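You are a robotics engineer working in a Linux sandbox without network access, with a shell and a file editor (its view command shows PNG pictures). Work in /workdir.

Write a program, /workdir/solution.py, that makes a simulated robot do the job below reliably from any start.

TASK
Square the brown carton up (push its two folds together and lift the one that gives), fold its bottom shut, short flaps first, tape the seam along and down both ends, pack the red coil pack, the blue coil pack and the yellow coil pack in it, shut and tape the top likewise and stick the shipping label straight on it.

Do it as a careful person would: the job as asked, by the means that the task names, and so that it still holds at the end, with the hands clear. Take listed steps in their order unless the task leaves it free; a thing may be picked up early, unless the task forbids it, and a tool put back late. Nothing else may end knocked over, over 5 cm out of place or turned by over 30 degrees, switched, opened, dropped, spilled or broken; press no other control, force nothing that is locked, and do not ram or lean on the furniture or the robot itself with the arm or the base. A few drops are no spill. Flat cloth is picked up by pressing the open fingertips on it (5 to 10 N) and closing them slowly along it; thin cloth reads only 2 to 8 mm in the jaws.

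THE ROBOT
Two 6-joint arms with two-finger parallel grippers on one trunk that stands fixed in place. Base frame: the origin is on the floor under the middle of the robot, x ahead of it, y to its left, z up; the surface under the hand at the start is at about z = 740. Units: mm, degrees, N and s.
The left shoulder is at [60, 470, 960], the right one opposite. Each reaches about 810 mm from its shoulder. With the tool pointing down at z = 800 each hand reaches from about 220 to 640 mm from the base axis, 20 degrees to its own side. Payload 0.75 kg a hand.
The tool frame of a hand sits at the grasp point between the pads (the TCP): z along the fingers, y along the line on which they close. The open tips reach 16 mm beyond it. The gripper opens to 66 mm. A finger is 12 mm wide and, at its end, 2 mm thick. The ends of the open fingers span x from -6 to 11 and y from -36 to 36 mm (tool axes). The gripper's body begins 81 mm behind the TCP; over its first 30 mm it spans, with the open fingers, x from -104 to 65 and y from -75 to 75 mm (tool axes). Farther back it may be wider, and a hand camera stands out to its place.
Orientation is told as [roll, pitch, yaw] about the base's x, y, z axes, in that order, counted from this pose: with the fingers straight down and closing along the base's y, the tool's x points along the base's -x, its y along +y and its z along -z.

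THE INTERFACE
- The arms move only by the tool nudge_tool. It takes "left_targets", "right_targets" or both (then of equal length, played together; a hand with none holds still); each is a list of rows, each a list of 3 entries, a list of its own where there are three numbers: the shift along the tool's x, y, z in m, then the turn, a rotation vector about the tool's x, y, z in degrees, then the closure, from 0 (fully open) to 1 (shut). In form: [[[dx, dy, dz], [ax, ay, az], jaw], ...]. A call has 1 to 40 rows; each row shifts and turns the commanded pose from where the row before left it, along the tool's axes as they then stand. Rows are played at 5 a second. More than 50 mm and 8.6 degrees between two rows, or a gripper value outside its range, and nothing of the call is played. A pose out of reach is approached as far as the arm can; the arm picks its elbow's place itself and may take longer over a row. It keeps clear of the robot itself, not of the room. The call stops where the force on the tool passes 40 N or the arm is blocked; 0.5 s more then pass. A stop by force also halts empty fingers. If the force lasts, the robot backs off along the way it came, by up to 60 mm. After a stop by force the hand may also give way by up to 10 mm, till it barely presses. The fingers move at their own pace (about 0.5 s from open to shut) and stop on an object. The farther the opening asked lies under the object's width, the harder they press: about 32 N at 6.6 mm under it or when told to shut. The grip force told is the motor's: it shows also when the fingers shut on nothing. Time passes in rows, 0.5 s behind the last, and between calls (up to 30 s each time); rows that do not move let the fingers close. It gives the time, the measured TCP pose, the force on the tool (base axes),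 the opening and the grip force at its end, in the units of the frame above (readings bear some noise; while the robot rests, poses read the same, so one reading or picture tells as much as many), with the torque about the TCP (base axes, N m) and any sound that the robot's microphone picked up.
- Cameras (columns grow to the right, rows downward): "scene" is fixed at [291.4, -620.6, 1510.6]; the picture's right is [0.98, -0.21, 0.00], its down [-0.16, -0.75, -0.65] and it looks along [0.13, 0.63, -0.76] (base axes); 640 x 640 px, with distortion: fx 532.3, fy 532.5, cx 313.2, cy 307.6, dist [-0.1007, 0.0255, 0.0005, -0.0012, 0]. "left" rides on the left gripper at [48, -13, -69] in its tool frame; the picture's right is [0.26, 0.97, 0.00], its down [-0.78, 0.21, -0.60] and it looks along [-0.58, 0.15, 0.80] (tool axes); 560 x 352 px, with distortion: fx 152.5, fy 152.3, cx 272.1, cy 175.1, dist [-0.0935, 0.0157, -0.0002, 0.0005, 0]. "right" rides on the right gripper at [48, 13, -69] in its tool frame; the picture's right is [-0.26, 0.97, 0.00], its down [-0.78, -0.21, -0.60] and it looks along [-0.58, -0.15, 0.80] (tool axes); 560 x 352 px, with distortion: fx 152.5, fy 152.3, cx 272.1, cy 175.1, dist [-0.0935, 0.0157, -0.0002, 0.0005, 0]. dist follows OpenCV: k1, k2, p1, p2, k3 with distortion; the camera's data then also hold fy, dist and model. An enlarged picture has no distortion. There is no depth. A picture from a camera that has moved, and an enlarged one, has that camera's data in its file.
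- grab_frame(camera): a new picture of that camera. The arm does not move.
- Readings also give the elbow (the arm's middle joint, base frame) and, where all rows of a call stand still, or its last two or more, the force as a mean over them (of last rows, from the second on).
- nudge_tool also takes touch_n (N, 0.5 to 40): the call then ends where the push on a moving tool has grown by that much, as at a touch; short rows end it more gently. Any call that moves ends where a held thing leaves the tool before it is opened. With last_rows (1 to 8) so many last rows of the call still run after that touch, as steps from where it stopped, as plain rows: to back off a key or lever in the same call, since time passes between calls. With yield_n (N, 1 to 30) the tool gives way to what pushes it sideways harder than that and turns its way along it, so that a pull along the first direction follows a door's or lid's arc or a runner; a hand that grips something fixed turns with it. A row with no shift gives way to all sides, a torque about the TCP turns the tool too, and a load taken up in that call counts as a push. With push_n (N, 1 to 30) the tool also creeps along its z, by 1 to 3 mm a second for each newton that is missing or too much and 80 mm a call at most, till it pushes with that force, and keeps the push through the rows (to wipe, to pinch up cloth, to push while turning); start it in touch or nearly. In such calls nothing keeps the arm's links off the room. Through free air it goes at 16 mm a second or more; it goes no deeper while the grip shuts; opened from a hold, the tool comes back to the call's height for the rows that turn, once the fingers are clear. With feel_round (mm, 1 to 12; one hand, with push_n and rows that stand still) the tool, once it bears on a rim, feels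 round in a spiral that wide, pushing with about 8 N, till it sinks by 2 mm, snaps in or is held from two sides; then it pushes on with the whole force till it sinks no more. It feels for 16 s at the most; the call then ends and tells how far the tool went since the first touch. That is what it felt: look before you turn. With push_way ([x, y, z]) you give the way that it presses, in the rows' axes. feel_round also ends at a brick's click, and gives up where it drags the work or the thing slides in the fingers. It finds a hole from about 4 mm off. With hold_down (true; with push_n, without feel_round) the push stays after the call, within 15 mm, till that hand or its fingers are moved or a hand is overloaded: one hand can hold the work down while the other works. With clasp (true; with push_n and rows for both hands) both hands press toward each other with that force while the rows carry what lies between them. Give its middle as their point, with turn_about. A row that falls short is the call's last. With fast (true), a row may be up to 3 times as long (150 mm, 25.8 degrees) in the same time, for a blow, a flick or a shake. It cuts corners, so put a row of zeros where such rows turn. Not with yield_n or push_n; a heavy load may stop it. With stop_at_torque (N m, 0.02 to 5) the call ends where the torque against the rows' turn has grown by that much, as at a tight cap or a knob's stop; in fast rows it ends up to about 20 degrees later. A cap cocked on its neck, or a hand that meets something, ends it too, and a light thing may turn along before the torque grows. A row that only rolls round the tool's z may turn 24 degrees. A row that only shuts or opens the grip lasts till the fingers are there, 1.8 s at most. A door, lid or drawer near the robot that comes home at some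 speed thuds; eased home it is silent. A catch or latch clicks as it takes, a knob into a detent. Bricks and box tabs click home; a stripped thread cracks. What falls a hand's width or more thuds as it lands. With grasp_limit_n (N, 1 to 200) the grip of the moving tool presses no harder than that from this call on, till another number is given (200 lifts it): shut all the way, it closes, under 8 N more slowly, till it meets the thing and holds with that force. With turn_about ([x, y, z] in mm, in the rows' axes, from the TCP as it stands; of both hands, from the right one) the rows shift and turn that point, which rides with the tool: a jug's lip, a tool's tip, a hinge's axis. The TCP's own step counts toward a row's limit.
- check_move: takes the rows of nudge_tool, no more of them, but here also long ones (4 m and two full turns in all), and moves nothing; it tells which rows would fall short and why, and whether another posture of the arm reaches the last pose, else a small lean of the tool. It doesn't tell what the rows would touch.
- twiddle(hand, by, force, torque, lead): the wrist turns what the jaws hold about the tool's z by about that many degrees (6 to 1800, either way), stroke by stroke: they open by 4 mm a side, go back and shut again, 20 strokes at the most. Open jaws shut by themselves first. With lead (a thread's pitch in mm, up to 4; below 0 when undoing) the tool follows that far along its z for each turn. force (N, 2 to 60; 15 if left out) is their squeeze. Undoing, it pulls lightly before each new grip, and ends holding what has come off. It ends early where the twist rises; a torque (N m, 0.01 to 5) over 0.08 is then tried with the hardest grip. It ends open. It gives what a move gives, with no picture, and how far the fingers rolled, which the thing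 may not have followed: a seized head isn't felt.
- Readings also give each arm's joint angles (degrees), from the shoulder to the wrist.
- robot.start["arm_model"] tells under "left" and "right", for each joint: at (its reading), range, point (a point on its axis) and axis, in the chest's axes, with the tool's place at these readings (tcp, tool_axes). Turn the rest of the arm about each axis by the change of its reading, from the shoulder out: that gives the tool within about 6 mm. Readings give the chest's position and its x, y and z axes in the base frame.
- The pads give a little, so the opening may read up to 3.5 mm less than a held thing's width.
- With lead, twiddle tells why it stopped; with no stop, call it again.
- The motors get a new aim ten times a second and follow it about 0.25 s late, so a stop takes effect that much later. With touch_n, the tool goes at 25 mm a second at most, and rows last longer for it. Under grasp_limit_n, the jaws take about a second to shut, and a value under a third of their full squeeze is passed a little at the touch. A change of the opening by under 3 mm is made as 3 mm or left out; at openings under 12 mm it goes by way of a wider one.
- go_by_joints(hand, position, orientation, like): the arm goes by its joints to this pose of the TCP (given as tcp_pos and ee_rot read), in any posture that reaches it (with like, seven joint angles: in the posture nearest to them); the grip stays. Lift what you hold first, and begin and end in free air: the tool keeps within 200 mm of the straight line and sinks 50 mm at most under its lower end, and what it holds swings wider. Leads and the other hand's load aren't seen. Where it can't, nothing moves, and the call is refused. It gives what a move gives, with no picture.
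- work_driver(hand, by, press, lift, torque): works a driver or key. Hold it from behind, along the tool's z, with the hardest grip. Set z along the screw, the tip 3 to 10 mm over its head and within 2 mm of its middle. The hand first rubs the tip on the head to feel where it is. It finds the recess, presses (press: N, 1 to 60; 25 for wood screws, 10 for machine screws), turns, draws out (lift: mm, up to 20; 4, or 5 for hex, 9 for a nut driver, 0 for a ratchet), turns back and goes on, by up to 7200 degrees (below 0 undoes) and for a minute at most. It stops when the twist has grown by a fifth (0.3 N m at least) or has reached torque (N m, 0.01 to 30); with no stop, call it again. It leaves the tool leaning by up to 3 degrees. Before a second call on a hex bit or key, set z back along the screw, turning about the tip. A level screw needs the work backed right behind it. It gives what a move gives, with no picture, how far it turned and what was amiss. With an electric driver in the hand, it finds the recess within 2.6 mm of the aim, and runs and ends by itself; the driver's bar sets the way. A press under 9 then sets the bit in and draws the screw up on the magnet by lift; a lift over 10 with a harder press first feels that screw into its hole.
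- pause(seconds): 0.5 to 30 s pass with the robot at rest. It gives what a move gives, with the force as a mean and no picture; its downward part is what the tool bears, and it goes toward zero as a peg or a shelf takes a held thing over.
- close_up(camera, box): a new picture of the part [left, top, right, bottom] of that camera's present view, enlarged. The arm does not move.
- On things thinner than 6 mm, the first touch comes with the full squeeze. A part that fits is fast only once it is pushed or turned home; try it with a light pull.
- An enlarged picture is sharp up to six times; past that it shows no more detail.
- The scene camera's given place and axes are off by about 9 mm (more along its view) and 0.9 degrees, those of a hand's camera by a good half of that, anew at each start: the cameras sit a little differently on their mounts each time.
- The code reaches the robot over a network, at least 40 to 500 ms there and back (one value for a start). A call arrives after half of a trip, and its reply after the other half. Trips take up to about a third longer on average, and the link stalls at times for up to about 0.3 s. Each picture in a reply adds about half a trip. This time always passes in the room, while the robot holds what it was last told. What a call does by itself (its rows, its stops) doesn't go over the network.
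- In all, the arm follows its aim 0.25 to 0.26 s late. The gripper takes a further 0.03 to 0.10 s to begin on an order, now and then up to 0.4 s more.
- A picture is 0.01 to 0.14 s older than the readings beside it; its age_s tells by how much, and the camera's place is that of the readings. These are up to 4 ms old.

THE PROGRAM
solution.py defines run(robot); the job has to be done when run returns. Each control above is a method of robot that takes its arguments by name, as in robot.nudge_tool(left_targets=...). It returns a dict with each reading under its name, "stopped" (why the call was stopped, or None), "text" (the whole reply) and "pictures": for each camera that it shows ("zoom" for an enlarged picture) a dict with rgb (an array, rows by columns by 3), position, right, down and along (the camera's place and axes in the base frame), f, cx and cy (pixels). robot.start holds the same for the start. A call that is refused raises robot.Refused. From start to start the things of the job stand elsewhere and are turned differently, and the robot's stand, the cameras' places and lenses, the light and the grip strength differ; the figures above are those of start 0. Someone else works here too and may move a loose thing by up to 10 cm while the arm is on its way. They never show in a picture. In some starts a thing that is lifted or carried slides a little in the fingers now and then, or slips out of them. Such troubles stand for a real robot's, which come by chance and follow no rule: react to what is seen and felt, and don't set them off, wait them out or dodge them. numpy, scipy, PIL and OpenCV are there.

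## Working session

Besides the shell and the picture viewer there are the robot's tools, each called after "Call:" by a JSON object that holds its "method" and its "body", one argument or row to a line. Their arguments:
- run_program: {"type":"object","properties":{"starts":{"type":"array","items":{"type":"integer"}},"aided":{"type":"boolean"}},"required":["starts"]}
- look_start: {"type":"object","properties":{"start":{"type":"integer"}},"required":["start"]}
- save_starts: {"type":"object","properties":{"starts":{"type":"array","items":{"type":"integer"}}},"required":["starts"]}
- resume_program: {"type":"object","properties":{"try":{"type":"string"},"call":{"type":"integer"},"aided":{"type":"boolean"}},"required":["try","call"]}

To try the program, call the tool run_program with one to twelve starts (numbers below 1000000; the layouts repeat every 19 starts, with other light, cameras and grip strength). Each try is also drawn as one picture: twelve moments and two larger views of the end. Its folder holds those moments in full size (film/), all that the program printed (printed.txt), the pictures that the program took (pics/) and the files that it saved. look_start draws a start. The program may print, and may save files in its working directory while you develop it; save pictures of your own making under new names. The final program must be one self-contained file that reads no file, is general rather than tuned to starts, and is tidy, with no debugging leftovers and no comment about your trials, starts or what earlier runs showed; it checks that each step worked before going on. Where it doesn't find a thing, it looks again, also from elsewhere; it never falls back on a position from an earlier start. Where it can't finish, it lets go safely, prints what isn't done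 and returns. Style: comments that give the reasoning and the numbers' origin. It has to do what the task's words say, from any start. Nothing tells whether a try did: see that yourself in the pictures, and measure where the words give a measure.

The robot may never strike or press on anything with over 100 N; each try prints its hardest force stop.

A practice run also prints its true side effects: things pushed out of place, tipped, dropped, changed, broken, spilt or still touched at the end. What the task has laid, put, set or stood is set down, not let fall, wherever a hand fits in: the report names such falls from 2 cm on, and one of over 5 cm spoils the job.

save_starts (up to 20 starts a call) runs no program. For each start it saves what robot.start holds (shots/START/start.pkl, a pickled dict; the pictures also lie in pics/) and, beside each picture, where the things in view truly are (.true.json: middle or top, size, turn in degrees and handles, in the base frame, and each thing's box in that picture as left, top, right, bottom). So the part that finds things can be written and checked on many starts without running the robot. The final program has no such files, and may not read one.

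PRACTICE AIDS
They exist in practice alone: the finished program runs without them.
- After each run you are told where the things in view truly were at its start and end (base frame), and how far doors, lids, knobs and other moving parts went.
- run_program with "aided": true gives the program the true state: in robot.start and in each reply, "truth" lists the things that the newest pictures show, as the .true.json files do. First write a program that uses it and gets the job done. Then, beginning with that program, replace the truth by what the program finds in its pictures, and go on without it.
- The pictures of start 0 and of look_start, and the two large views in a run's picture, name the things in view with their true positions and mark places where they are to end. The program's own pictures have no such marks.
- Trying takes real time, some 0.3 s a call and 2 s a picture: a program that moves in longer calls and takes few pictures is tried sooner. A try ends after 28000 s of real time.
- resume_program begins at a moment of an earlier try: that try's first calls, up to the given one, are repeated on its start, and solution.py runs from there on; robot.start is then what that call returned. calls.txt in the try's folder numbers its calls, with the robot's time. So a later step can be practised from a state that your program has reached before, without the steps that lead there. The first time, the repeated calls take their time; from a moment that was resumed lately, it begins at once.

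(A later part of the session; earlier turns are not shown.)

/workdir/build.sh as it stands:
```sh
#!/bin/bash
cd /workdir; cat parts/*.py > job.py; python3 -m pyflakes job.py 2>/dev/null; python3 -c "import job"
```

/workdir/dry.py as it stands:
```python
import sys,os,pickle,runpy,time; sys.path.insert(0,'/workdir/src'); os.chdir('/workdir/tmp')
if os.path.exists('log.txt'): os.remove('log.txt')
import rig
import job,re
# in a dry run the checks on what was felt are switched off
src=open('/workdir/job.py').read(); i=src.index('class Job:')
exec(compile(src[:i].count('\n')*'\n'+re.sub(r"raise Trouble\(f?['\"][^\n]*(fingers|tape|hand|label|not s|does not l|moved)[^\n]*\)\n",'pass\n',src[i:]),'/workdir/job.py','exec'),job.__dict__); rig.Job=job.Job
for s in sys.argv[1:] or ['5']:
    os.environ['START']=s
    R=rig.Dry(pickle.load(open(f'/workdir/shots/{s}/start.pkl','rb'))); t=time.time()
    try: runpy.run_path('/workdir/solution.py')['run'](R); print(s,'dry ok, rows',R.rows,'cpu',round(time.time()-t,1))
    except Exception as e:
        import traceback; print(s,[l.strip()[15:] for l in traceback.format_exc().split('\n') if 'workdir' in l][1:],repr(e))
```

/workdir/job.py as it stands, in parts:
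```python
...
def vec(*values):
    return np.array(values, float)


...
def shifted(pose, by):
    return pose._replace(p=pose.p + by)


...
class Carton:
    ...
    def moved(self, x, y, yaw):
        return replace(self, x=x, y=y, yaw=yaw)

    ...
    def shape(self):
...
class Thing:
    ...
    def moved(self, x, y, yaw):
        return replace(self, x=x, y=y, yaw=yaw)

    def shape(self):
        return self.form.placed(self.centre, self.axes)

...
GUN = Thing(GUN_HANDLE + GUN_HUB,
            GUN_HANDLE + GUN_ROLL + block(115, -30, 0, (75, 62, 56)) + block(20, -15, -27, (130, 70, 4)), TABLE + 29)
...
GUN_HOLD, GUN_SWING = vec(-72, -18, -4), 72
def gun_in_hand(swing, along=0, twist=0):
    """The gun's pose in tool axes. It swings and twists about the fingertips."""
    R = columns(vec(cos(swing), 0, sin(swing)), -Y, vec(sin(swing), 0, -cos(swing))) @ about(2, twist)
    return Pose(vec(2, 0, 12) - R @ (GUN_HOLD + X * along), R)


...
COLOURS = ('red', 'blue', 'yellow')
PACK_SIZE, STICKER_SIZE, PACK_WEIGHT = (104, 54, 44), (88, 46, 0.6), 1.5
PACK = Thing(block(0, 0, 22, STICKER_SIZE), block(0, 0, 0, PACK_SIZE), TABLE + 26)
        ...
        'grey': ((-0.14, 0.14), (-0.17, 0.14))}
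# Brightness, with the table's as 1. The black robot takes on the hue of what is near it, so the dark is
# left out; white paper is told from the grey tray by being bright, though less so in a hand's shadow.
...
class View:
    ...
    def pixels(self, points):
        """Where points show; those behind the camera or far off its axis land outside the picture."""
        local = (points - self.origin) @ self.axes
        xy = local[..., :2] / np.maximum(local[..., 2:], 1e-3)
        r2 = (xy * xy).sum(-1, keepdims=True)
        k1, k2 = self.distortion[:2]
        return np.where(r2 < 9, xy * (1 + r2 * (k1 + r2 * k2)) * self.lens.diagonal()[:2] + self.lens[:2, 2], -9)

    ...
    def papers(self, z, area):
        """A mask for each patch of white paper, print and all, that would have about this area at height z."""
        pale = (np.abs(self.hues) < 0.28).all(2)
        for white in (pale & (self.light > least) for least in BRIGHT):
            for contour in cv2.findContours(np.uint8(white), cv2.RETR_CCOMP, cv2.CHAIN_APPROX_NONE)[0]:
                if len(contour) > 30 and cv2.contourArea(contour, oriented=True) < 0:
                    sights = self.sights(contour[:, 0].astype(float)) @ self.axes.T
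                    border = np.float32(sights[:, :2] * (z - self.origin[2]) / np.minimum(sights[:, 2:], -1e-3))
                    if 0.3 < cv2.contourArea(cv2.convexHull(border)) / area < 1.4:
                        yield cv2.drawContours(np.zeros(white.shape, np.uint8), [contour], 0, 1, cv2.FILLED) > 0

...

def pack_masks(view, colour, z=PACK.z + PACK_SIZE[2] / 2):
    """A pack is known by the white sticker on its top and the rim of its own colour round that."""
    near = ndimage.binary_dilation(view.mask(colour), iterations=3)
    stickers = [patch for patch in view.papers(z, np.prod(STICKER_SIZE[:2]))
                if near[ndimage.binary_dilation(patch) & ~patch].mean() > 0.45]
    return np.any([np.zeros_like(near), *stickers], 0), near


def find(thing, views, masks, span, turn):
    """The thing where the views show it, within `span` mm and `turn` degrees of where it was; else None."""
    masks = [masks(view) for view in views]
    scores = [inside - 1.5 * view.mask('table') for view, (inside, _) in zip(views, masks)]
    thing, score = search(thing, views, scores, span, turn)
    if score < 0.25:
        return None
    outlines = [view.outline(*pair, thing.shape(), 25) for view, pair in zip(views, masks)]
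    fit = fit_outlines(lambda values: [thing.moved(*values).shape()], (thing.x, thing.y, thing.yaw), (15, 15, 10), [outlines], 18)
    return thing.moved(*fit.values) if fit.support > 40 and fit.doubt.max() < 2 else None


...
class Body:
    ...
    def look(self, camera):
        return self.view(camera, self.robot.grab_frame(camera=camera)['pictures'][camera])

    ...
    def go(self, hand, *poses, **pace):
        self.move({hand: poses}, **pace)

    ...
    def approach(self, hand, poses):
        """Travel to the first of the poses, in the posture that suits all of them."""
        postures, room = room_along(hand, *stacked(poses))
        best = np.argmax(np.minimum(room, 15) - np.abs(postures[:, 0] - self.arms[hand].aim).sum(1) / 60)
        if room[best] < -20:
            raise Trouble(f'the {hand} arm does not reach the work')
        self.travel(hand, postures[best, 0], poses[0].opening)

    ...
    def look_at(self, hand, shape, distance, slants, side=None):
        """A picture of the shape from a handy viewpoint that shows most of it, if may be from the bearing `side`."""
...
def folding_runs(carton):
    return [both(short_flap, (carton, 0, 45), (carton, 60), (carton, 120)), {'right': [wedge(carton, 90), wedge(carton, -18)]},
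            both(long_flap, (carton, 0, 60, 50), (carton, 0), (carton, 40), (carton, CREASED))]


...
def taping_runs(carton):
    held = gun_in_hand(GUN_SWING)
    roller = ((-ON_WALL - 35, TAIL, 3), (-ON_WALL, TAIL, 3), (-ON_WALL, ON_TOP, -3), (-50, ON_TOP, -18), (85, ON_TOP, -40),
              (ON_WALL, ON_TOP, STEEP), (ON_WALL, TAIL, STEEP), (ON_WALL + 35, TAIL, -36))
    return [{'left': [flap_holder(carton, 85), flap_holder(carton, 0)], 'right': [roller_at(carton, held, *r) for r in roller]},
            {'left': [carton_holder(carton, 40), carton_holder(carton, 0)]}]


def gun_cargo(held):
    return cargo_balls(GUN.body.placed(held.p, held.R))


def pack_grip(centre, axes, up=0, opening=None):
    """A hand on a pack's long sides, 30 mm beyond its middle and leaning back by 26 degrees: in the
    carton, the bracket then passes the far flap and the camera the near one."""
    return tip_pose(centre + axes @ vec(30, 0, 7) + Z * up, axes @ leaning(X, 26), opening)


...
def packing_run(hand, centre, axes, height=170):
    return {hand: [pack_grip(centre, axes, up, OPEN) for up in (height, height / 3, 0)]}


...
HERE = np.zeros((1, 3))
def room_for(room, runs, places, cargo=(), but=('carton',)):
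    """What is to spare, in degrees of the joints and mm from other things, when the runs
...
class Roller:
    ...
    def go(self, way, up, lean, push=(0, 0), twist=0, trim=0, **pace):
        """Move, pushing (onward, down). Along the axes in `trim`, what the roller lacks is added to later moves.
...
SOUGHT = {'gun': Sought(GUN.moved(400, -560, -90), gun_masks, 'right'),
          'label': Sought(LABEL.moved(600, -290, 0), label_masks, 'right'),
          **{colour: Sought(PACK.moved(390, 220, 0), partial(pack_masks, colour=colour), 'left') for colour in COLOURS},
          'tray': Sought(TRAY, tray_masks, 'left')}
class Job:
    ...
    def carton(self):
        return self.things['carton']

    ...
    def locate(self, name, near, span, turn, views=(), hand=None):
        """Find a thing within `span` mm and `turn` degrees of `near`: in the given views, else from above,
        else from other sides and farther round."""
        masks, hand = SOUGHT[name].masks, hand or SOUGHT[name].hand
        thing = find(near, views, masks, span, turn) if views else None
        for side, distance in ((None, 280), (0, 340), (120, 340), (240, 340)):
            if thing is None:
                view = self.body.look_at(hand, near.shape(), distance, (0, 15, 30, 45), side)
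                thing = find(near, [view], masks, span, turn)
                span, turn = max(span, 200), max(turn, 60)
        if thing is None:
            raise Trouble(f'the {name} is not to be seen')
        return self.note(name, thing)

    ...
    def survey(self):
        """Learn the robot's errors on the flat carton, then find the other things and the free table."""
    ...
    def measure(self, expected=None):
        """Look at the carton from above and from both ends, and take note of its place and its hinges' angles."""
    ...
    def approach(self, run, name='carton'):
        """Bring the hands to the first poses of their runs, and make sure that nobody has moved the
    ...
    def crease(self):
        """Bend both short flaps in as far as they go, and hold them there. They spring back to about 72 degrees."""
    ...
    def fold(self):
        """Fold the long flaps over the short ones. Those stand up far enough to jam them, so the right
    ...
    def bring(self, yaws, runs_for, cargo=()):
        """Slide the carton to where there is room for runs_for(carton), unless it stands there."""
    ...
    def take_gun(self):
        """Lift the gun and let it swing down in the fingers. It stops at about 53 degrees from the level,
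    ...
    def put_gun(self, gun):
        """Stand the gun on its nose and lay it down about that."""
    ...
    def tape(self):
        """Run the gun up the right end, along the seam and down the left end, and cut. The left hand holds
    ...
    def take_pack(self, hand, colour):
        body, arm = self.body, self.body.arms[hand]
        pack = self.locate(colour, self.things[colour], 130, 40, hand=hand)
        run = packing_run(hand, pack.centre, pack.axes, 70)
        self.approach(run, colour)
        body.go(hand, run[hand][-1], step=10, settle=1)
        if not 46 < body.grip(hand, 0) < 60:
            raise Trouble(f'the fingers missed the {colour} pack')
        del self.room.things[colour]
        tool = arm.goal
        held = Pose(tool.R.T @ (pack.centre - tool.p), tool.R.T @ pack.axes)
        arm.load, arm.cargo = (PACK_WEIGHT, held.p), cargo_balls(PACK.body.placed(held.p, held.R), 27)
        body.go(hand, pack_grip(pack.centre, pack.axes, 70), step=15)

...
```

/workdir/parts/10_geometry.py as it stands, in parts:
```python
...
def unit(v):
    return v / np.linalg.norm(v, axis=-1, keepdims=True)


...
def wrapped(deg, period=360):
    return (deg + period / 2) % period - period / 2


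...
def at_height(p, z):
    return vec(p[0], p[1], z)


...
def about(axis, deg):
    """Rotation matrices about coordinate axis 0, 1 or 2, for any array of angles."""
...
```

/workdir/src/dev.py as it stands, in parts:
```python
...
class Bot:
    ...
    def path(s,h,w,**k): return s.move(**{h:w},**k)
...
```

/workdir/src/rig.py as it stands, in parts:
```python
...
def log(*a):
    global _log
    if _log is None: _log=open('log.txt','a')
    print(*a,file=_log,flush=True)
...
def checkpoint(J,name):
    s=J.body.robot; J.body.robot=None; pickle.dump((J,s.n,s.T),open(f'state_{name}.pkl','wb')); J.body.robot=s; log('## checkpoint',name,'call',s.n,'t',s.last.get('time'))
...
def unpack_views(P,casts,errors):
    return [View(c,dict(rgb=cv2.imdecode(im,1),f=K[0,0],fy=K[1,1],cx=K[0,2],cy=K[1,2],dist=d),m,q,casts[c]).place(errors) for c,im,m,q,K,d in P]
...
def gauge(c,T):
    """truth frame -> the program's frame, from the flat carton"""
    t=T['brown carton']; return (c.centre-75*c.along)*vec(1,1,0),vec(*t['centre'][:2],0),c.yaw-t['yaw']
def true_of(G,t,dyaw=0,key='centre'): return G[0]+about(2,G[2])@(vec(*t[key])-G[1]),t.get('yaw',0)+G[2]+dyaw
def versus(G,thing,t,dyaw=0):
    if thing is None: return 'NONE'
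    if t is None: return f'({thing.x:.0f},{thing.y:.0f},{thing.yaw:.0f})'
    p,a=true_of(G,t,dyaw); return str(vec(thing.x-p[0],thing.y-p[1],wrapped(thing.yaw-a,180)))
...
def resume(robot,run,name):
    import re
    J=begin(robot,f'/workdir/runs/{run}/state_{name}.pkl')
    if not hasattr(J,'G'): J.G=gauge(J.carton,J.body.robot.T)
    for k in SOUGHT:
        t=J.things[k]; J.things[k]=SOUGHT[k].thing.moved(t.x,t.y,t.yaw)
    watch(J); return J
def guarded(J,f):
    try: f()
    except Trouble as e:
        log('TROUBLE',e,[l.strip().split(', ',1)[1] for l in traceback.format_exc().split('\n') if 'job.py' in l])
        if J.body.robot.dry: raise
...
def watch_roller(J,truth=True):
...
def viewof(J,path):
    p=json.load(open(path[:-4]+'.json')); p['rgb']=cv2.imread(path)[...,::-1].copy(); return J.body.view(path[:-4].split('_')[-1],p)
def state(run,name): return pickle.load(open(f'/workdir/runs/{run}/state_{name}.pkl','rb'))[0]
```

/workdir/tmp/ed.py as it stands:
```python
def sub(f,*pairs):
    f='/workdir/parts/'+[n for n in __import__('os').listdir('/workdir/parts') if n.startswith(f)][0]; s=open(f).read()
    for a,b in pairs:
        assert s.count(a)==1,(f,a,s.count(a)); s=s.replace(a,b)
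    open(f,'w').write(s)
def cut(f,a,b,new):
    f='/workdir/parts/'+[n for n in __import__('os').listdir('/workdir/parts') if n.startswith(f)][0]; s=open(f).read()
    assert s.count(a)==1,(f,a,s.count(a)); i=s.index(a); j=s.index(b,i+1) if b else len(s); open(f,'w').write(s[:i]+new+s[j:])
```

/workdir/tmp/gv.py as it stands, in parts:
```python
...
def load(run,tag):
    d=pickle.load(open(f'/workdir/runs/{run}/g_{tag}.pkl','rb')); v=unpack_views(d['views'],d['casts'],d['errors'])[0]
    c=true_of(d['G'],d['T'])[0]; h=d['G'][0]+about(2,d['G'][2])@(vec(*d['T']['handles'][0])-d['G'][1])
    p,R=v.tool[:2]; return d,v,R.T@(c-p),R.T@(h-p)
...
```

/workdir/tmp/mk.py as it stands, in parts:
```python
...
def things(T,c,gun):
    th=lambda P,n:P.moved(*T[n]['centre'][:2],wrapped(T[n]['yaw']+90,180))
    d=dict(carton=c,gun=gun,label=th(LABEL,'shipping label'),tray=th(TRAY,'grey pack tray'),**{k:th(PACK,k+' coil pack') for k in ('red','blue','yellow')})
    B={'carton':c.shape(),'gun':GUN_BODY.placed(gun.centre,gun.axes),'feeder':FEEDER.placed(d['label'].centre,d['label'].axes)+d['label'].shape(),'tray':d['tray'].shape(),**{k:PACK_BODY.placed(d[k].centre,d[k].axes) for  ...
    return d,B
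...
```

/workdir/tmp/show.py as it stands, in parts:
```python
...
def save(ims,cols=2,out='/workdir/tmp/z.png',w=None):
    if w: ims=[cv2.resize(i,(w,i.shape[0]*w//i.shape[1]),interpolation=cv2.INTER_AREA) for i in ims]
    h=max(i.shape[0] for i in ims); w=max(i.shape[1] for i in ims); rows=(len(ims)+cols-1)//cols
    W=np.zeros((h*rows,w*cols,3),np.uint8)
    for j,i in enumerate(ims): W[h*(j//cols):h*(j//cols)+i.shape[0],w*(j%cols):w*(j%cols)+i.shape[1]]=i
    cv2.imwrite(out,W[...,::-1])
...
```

View /workdir/tmp/z.png

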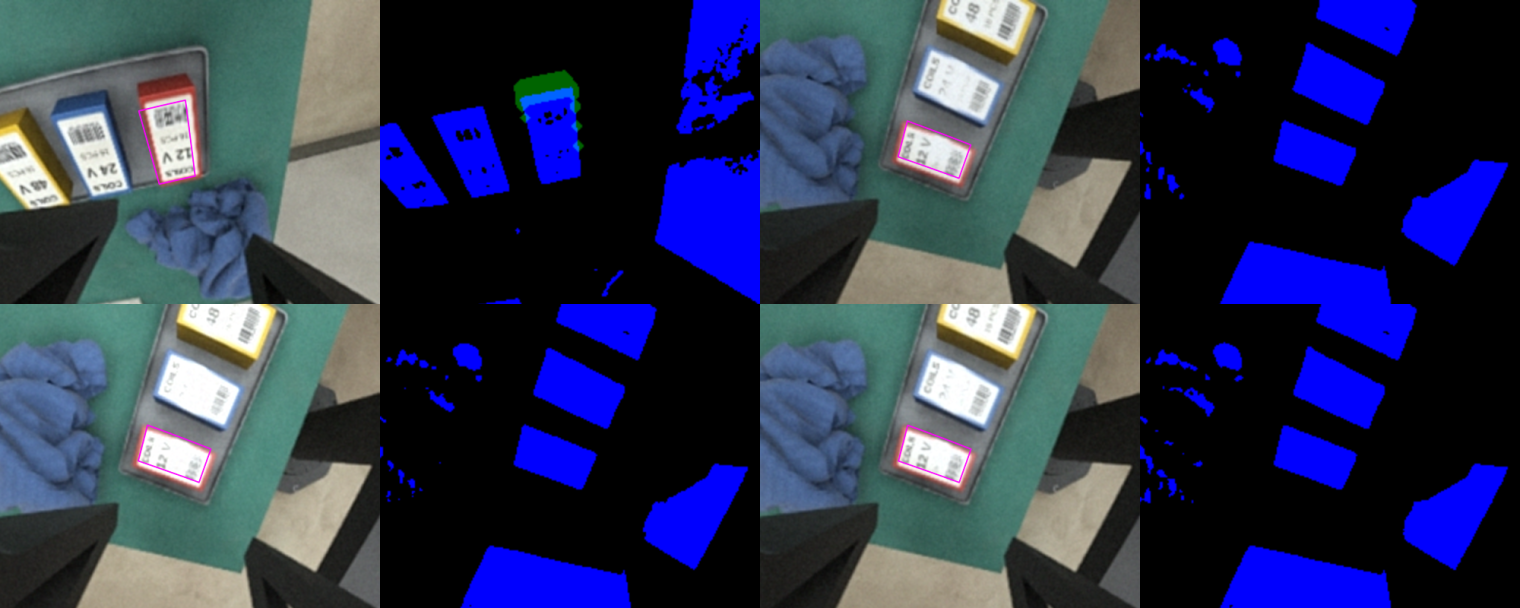

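```bash
cd /workdir && python3 - <<'E'
import sys; sys.path.insert(0,'tmp')
from ed import *
cut('40','def pack_masks','def find(','''def pack_masks(view, colour, z=PACK.z + PACK_SIZE[2] / 2):
    """A pack is known by the white sticker on its top and the rim of its own colour round that.
    The rim is thin and the sticker's glare pales it, so only the direction of its hue counts."""
    along = view.hues @ unit(vec(*RIM_HUES[colour]))
    tinted = along > np.maximum(0.8 * np.linalg.norm(view.hues, axis=2), 0.14)
    stickers = [patch for patch in view.papers(z, np.prod(STICKER_SIZE[:2]))
                if tinted[ndimage.binary_dilation(patch, iterations=2) & ~patch].mean() > 0.35]
    inside = np.any([np.zeros_like(tinted), *stickers], 0)
    return inside, ~inside


''')
sub('40',("# Brightness, with the table's","RIM_HUES = {'red': (1, -0.1), 'blue': (-0.7, 0.7), 'yellow': (0.1, -1)}\n# Brightness, with the table's"))
sub('80',("""        for side, distance in ((None, 280), (0, 340), (120, 340), (240, 340)):
            if thing is None:
                view = self.body.look_at(hand, near.shape(), distance, (0, 15, 30, 45), side)
""","""        for distance, least, side in ((280, 0, None), (300, 20, 180), (360, 20, 90), (360, 20, 270)):
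            if thing is None:
                view = self.body.look_at(hand, near.shape(), distance, range(least, 55, 15), side)
"""))
E
./build.sh; cat > tmp/pv2.py <<'E'
import sys; sys.path.insert(0,'/workdir/src')
from rig import *
def rings(v,z=788):
    o=[]
    for patch in v.papers(z,88*46):
        ring=ndimage.binary_dilation(patch,iterations=2)&~patch; sc=[]
        for c in COLOURS:
            a=v.hues@unit(vec(*RIM_HUES[c])); sc.append((a>np.maximum(.8*np.linalg.norm(v.hues,axis=2),.14))[ring].mean())
        o.append((max(sc),COLOURS[int(np.argmax(sc))],np.array(ndimage.center_of_mass(patch))[::-1]))
    return o
def test(J,V,tag):
    good=[];bad=[];fits=[]
    for v in V:
        for s,c,u in rings(v):
            (good if np.linalg.norm(v.pixels(J.things[c].centre+Z*22)-u)<12 else bad).append(round(float(s),2))
    for c in COLOURS:
        t=PACK.moved(J.things[c].x,J.things[c].y,J.things[c].yaw); f=find(PACK.moved(390,220,0),V,partial(pack_masks,colour=c),240,45); fits.append(None if f is None else vec(f.x-t.x,f.y-t.y,f.yaw-t.yaw))
    print(tag,'good',len(good),sorted(good)[:5],'bad',sorted(bad)[-4:],*fits)
J=state('078_start14','upright')
for f in sorted(glob.glob('/workdir/runs/078_start14/pics/*left.png'))[-4:-2]: test(J,[viewof(J,f)],f[-12:])
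for s in (0,1,3,7,8,13,14,15):
    J=state(f'069_start{s}','survey'); D=pickle.load(open(f'/workdir/runs/069_start{s}/survey.pkl','rb'))
    test(J,[v for v in unpack_views(D['views'],D['casts'],D['errors']) if v.camera!='right'],s)
E
python3 tmp/pv2.py
```

```text
423_left.png good 5 [0.92, 0.93, 1.0, 1.0, 1.0] bad [0.84, 0.91] [-4.2  6.2 -0.9] [-6.2  3.9 -0.4] [-0.4  6.9 -2.3]
426_left.png good 4 [0.42, 0.81, 1.0, 1.0] bad [1.0, 1.0, 1.0, 1.0] [ 2.1  5.9 -0.5] [-9.3  5.2  2. ] [ 0.1  9.6 -0. ]
0 good 22 [0.46, 0.5, 0.51, 0.56, 0.6] bad [1.0, 1.0, 1.0, 1.0] [ 1.3  3.6 -0.1] [ 2.5  1.1 -0.1] [5.  0.5 1.1]
1 good 26 [0.49, 0.5, 0.54, 0.6, 0.61] bad [1.0, 1.0, 1.0, 1.0] [-0.9 -6.1 -0.1] [-0.4 -2.9  1. ] [ 0.4  0.1 -0.1]
3 good 26 [0.45, 0.57, 0.61, 0.76, 0.78] bad [1.0, 1.0, 1.0, 1.0] [ 0.1  0.1 -0. ] [-0.   0.   0.2] [ 0.2  0.  -0.6]
7 good 23 [0.54, 0.57, 0.58, 0.59, 0.61] bad [1.0, 1.0, 1.0, 1.0] [4.5 1.2 1.8] [0.  0.3 0.7] [-0.9  1.3 -0.6]
8 good 31 [0.49, 0.53, 0.54, 0.6, 0.73] bad [1.0, 1.0, 1.0, 1.0] [  1.8  -6.6 -11.1] [0.4 0.8 0.5] [ 0.3  0.6 -0.2]
13 good 24 [0.6, 0.62, 0.79, 0.85, 0.92] bad [1.0, 1.0, 1.0, 1.0] [-0.1  0.2  0.4] [-0.2  0.1  0. ] [ 1.4 -0.2 -0.9]
14 good 21 [0.51, 0.53, 0.72, 0.72, 0.81] bad [1.0, 1.0, 1.0, 1.0] [-0.3  5.1 -2.4] [0.1 0.1 0. ] [ 0.4  1.2 -1.5]
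15 good 22 [0.55, 0.58, 0.62, 0.76, 0.79] bad [1.0, 1.0, 1.0, 1.0] [-0.1 -9.9 -0.6] [ 0.   0.1 -0.1] [0.6 0.1 0.1]
```

```bash
cd /workdir && cat > tmp/pv3.py <<'E'
import sys; sys.path.insert(0,'/workdir/src')
from rig import *
def pic(J,v):
    im=cv2.resize(v.rgb,None,fx=3,fy=3,interpolation=cv2.INTER_CUBIC)
    for c in COLOURS:
        m=pack_masks(v,c)[0]
        for k in cv2.findContours(np.uint8(cv2.resize(np.uint8(m),None,fx=3,fy=3,interpolation=0)),cv2.RETR_LIST,1)[0]: cv2.polylines(im,[k],True,(255,0,255) if c=='red' else (0,255,255) if c=='blue' else (0,255,0),1)
    u=(v.pixels(J.things['blue'].centre)*3).astype(int); h=260
    return cv2.resize(np.pad(im,((h,h),(h,h),(0,0)))[max(u[1],0):u[1]+2*h,max(u[0],0):u[0]+2*h],(380,380),interpolation=cv2.INTER_AREA)
J=state('078_start14','upright'); ims=[pic(J,viewof(J,f)) for f in sorted(glob.glob('/workdir/runs/078_start14/pics/*left.png'))[-4:-2]]
for s in (8,15):
    J=state(f'069_start{s}','survey'); D=pickle.load(open(f'/workdir/runs/069_start{s}/survey.pkl','rb'))
    V=[v for v in unpack_views(D['views'],D['casts'],D['errors']) if v.camera!='right']; ims+=[pic(J,v) for v in V[-3:]]
save(ims,4)
E
python3 tmp/pv3.py
```

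```text
(no output)
```

View /workdir/tmp/z.png

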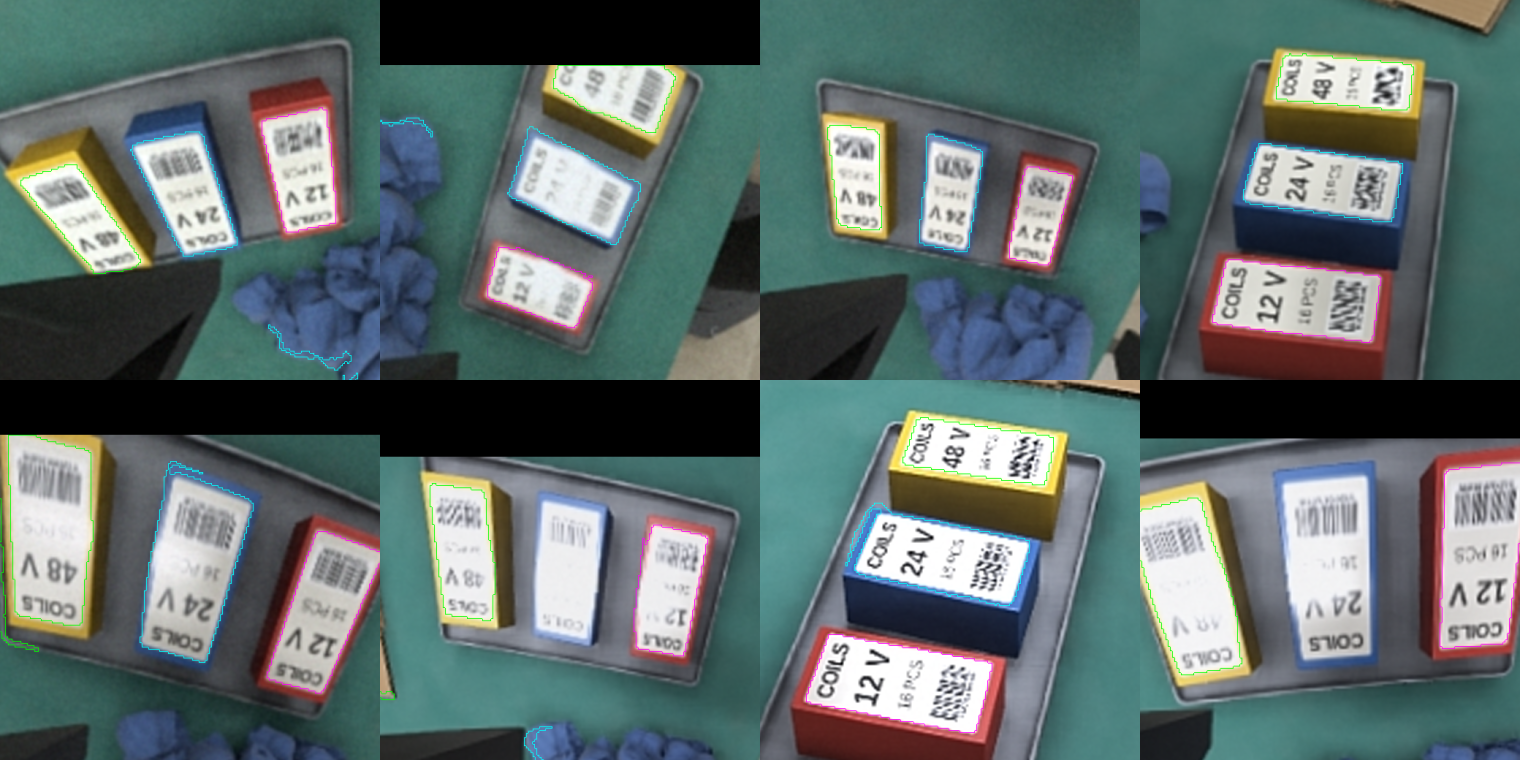

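```bash
cd /workdir && python3 - <<'E'
import sys; sys.path.insert(0,'tmp')
from ed import *
sub('40',("""                    if 0.3 < cv2.contourArea(cv2.convexHull(border)) / area < 1.4:
""","""                    hull = cv2.contourArea(cv2.convexHull(border))
                    if 0.3 < hull / area < 1.4 and cv2.contourArea(border) > 0.6 * hull:
"""))
E
./build.sh; cat > tmp/pv2.py <<'E'
import sys; sys.path.insert(0,'/workdir/src')
from rig import *
def test(J,T,G,V,tag):
    o=[]
    for plain in (0,1):
      e=[]
      for c in COLOURS:
        p,a=true_of(G,T[c+' coil pack'],90); t=PACK.moved(p[0]+10,p[1]-10,wrapped(a,180)+5)
        for v in V:
            rgb=v.rgb; m=pack_masks(v,c)
            if plain: v.rgb=np.uint8(np.dstack([m[0]*255]*3))
            f=find(t,[v],lambda v:m,60,20); v.rgb=rgb
            if f is not None and np.linalg.norm(v.origin-f.centre)<400: e.append(vec(f.x-p[0],f.y-p[1],wrapped(f.yaw-a,180)))
      e=np.array(e); o.append(f'n{len(e)} mean{e.mean(0)} maxdev{abs(e-np.median(e,0)).max(0)}')
    print(tag,*o)
J,n,T=pickle.load(open('/workdir/runs/078_start14/state_upright.pkl','rb'))
test(J,T,J.G,[viewof(J,f) for f in sorted(glob.glob('/workdir/runs/078_start14/pics/*left.png'))[-4:-2]],'78')
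for s in (0,1,3,7,8,13,14,15):
    J,n,T=pickle.load(open(f'/workdir/runs/069_start{s}/state_survey.pkl','rb')); D=pickle.load(open(f'/workdir/runs/069_start{s}/survey.pkl','rb'))
    test(J,T,gauge(J.carton,T),[v for v in unpack_views(D['views'],D['casts'],D['errors']) if v.camera=='left'],s)
E
python3 tmp/pv2.py
```

```text
78 n6 mean[-2.   4.1  0.2] maxdev[6.7 2.6 1.4] n5 mean[-2.7  2.5 -0.3] maxdev[6.1 2.8 1.3]
0 n12 mean[-1.4  1.2 -0.2] maxdev[6.7 3.8 4.2] n12 mean[-1.1  1.6  0.4] maxdev[10.3  5.9  5.3]
1 n10 mean[-1.7  1.8  0.4] maxdev[9.2 3.4 2.6] n10 mean[-2.1  2.2  1.1] maxdev[7.5 2.8 5.4]
3 n17 mean[-1.3  2.1  0.2] maxdev[7.2 3.3 2.8] n17 mean[-1.6  1.4  0.5] maxdev[9.3 3.  3.3]
7 n11 mean[-3.7  2.   0.8] maxdev[13.   3.2  4.1] n11 mean[-3.4  2.8  1.2] maxdev[10.9  3.6  3.5]
8 n13 mean[ 1.9  1.7 -0.7] maxdev[28.3  2.3  4. ] n13 mean[1.4 2.  0.3] maxdev[26.8  2.5  4. ]
13 n11 mean[-3.5  0.8 -0.5] maxdev[4.9 3.5 6.2] n11 mean[-4.8  1.6  0.3] maxdev[9.  2.1 1.8]
14 n10 mean[-0.5  2.4  0.4] maxdev[10.3  2.7  6.8] n10 mean[-1.   3.3  1.3] maxdev[11.1  4.6 15.7]
15 n11 mean[-2.   2.5 -0.1] maxdev[5.3 4.8 2.3] n11 mean[-1.9  2.5 -0.4] maxdev[4.2 1.7 2.3]
```

```bash
cd /workdir && python3 - <<'E'
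import sys; sys.path.insert(0,'tmp')
from ed import *
sub('40',("    return inside, ~inside\n","    return inside, view.lit & ~inside\n"))
sub('80',("""        run = packing_run(hand, pack.centre, pack.axes, 70)
        self.approach(run, colour)
        body.go(hand, run[hand][-1], step=10, settle=1)
""","""        self.approach(packing_run(hand, pack.centre, pack.axes, 70), colour)
        # The open fingers have only 6 mm to spare on each side, hence a second look from close by.
        pack = find(pack, [body.look(hand)], SOUGHT[colour].masks, 8, 6) or pack
        body.go(hand, pack_grip(pack.centre, pack.axes, 35), step=10, settle=1)
        body.go(hand, shifted(pack_grip(pack.centre, pack.axes), -at_height(arm.offset, 0)), step=8, settle=1)
"""))
E
./build.sh; cat >> src/rig.py <<'E'
def watch_find(J):
    def wrap(thing,views,masks,span,turn):
        f=_f(thing,views,masks,span,turn); s=J.body.robot
        name={gun_masks:'red tape gun',label_masks:'shipping label',tray_masks:'grey pack tray'}.get(masks) or getattr(masks,'keywords',{}).get('colour','label')+' coil pack'
        if masks.__class__ is partial and 'colour' not in masks.keywords: name='shipping label'
        log(f'[{s.n}] find',name,span,None if f is None else f'({f.x:.0f},{f.y:.0f},{f.yaw:.0f})',versus(J.G,f,s.T.get(name),0 if 'gun' in name else 90) if f is not None and name in s.seen else ''); return f
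    if not J.body.robot.dry: job.find=wrap
_f=job.find
E
sed -i 's/    watch(J); return J/    watch(J); watch_find(J); return J/' src/rig.py
cat > solution.py <<'E'
import sys; sys.path.insert(0,'/workdir/src')
from rig import *
def run(robot):
    J=resume(robot,'078_start14','upright'); body=J.body; watch_roller(J); J.handle_width=21.7
    def steps():
        for c in COLOURS:
            J.pack(c); checkpoint(J,c); t=body.robot.T[c+' coil pack']; p,a=true_of(J.G,t); log('in carton',(p-J.carton.centre)@about(2,J.carton.yaw),round(a-J.carton.yaw),t.get('tilt'))
    guarded(J,steps)
E
python3 dry.py 14
```

```text
14 dry ok, rows 802 cpu 3.5
```

Call:
{"method": "resume_program", "body": {
  "try": "078_start14",
  "call": 369,
  "aided": true
}}

```text
start 14: the program ran to its end; ended at 972 s after 118 calls; force stops 0; side effects: none; picture: runs/079_start14/film.png
truly, at the start (base frame, mm): brown carton middle [472.0, -173.0, 742.0], turned -104.0 degrees; red coil pack middle [475.0, 210.0, 766.0], turned -95.0 degrees; brown carton inside top [429.0, -163.0, 818.0], turned -104.0 degrees; blue coil pack middle [465.0, 123.0, 766.0], turned -97.0 degrees; yellow coil pack middle [455.0, 35.0, 766.0], turned -94.0 degrees; shipping label middle [683.0, -325.0, 815.0], turned -75.0 degrees; brown carton back bottom flap middle [351.0, -298.0, 751.0], turned to 0.0 degrees (shut 90.0, open 0.0); brown carton front bottom flap middle [386.0, -152.0, 742.0], turned to 0.0 degrees (shut 90.0, open 0.0); brown carton left bottom flap middle [398.0, -119.0, 748.0], turned to 0.0 degrees (shut 90.0, open 0.0); brown carton back wall middle [437.0, -319.0, 751.0], turned to 178.0 degrees (shut 90.0, open 0.0); brown carton left wall middle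 [481.0, -139.0, 748.0], turned to 2.0 degrees (shut 90.0, open 0.0); grey pack tray middle [465.0, 123.0, 747.0], turned -96.0 degrees; brown carton back top flap middle [523.0, -340.0, 751.0], turned to 0.0 degrees (shut 90.0, open 0.0); brown carton front top flap middle [559.0, -194.0, 742.0], turned to 0.0 degrees (shut 90.0, open 0.0); brown carton left top flap middle [563.0, -159.0, 748.0], turned to 0.0 degrees (shut 90.0, open 0.0); label feeder middle [708.0, -318.0, 777.0], turned -75.0 degrees
truly, at the end (base frame, mm): brown carton middle [495.0, -259.0, 792.0], turned -80.0 degrees; red coil pack middle [426.0, -273.0, 766.0], turned -80.0 degrees; brown carton inside top [419.0, -272.0, 748.0], turned -80.0 degrees; blue coil pack middle [442.0, -338.0, 769.0], turned -81.0 degrees; yellow coil pack middle [415.0, -200.0, 769.0], turned -79.0 degrees; shipping label middle [683.0, -325.0, 815.0], turned -75.0 degrees; brown carton left top flap middle [399.0, -163.0, 877.0], turned to 0.5 degrees (shut 90.0, open 0.0); brown carton right top flap middle [439.0, -383.0, 877.0], turned to -0.0 degrees (shut 90.0, open 0.0); brown carton left wall middle [399.0, -163.0, 792.0], turned to 89.7 degrees (shut 90.0, open 0.0); brown carton back top flap middle [344.0, -287.0, 881.0], turned to 0.9 degrees (shut 90.0, open 0.0); brown carton right wall middle [439.0, -383.0, 792.0], turned to 89.7 degrees (shut 90.0, open 0.0); brown carton front top flap middle [495.0, -259.0, 881.0], turned to 0.3 degrees (shut 90.0, open 0.0); brown carton left bottom flap middle [406.0, -200.0, 745.0], turned to 89.7 degrees (shut 90.0, open 0.0); brown carton back wall middle [344.0, -287.0, 792.0], turned to 90.3 degrees (shut 90.0, open 0.0); grey pack tray middle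 [465.0, 123.0, 747.0], turned -96.0 degrees; brown carton back bottom flap middle [381.0, -280.0, 742.0], turned to 90.0 degrees (shut 90.0, open 0.0)
truly, parts that move: brown carton back bottom flap turns from 90 (shut) to 0 (open) degrees: 0 at the start, 0 to 90.3 on the way, 90 at the end; brown carton front bottom flap turns from 90 (shut) to 0 (open) degrees: 0 at the start, 0 to 90.2 on the way, 90.1 at the end; brown carton left bottom flap turns from 90 (shut) to 0 (open) degrees: 0 at the start, 0 to 90 on the way, 89.7 at the end; brown carton back wall turns from 90 (shut) to 0 (open) degrees: 178 at the start, 90.3 to 178 on the way, 90.3 at the end; brown carton left wall turns from 90 (shut) to 0 (open) degrees: 2 at the start, 2 to 89.7 on the way, 89.7 at the end; brown carton back top flap turns from 90 (shut) to 0 (open) degrees: 0 at the start, 0 to 1 on the way, 0.9 at the end; brown carton front top flap turns from 90 (shut) to 0 (open) degrees: 0 at the start, 0 to 0.6 on the way, 0.3 at the end; brown carton left top flap turns from 90 (shut) to 0 (open) degrees: 0 at the start, 0 to 1.1 on the way, 0.5 at the end
```

```bash
cd /workdir && cat $(ls -d runs/* | tail -1)/log.txt
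```

```text
[371] find red coil pack 130 (470,204,-5) [-2.4  2.7 -0.1]
[375] find red coil pack 8 (471,204,-5) [-1.1  3.1  0. ]
[387] find red coil pack 130 (364,-65,-45) [ 2.  -0.8 -1. ]
[392] find red coil pack 8 (363,-63,-45) [ 1.2  1.3 -0.9]
[409] seen (413.7,-280.5) -80.4 w90 f[2 1 1 2] 0.96 d [ 0. -0.] true [ 413.2 -281.4  792. ] -80.1 lb90 rb90 lt1 rt0 bt1 Ft1 lw90
## checkpoint red call 409 t None
in carton [ -1.8   8.  -26.5] 0 0
[411] find blue coil pack 130 (458,117,-8) [-3.6  2.4 -0.8]
[415] find blue coil pack 8 (461,117,-8) [-0.7  2.4 -0.5]
[427] find blue coil pack 130 (363,-66,-45) [ 2.2 -3.  -0.4]
[431] find blue coil pack 8 (362,-63,-45) [ 1.1  0.5 -0.8]
[448] seen (414.1,-281.2) -80.3 w90 f[2 1 0 2] 0.94 d [ 0. -1.] true [ 413.2 -281.4  792. ] -80.1 lb90 lt1 rt0 bt1 Ft1 lw90
## checkpoint blue call 448 t None
in carton [ 68.   10.5 -23.5] -1 0
[450] find yellow coil pack 130 (450,34,-5) [-2.7  4.1  0.8]
[454] find yellow coil pack 8 (451,33,-5) [-1.1  2.8  0.1]
[466] find yellow coil pack 130 (358,-60,-47) [-2.7  0.4 -2. ]
[470] find yellow coil pack 8 (362,-59,-46) [ 1.4  0.9 -0.8]
[487] seen (413.7,-280.8) -80.4 w90 f[2 0 1 1] 0.96 d [-0.  0.] true [ 413.2 -281.4  792. ] -80.1 lb90 bb90 lt0 rt0 bt1 Ft0 lw90
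## checkpoint yellow call 487 t None
in carton [-72.1   8.1 -23.5] 1 0
```

```bash
cd /workdir
cat > solution.py <<'E'
import sys; sys.path.insert(0,'/workdir/src')
from rig import *
def run(robot):
    J=resume(robot,'079_start14','yellow'); body=J.body; watch_roller(J); J.handle_width=21.7
    def steps():
        J.bring(range(-100,-79,5),folding_runs); log('spare',room_for(J.room,folding_runs(J.carton),HERE))
        J.crease(); J.fold(); checkpoint(J,'folded')
        cargo=[('right',gun_cargo(gun_in_hand(GUN_SWING)))]
        J.bring(range(-55,-14,5),taping_runs,cargo); log('spare',room_for(J.room,taping_runs(J.carton),HERE,cargo)); checkpoint(J,'brought')
        J.take_gun(); checkpoint(J,'held'); J.tape(); checkpoint(J,'taped'); J.put_gun(state('069_start14','survey').things['gun'].moved(0,0,0) and GUN.moved(*(lambda g:(g.x,g.y,g.yaw))(state('069_start14','survey').things['gun']))); J.measure(); checkpoint(J,'put')
    guarded(J,steps)
E
python3 dry.py 14; cat tmp/log.txt; python3 tmp/mv.py 079_start14 409 487
```

```text
14 ["path('/workdir/solution.py')['run'](R); print(s,'dry ok, rows',R.rows,'cpu',round(time.time()-t,1))", 'solution.py", line 11, in run', 'src/rig.py", line 102, in guarded', 'solution.py", line 9, in steps', 'job.py", line 1800, in bring', 'job.py", line 1779, in slide', 'job.py", line 1582, in approach', 'job.py", line 1033, in approach'] Trouble('the left arm does not reach the work')
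spare [11.6]
## checkpoint folded call 553 t None
TROUBLE the left arm does not reach the work ['line 1800, in bring', 'line 1779, in slide', 'line 1582, in approach', 'line 1033, in approach']
409 (413.7,-280.5) -80.4 w90 f[2 1 1 2] 0.96
   right 171 [-1.3 -0.7 -0.2  0.2  0.6] 1.0
   right 244 [-2.  -0.7 -0.2  0.3  1.2] 1.0
   left 226 [-1.5 -0.5 -0.1  0.3  4. ] 1.0
487 (413.7,-280.8) -80.4 w90 f[2 0 1 1] 0.96
   right 168 [-1.2 -0.7 -0.2  0.1  0.5] 1.0
   right 241 [-2.1 -0.8 -0.1  0.3  1. ] 1.0
   left 227 [-1.6 -0.6 -0.1  0.4  4. ] 1.0
```

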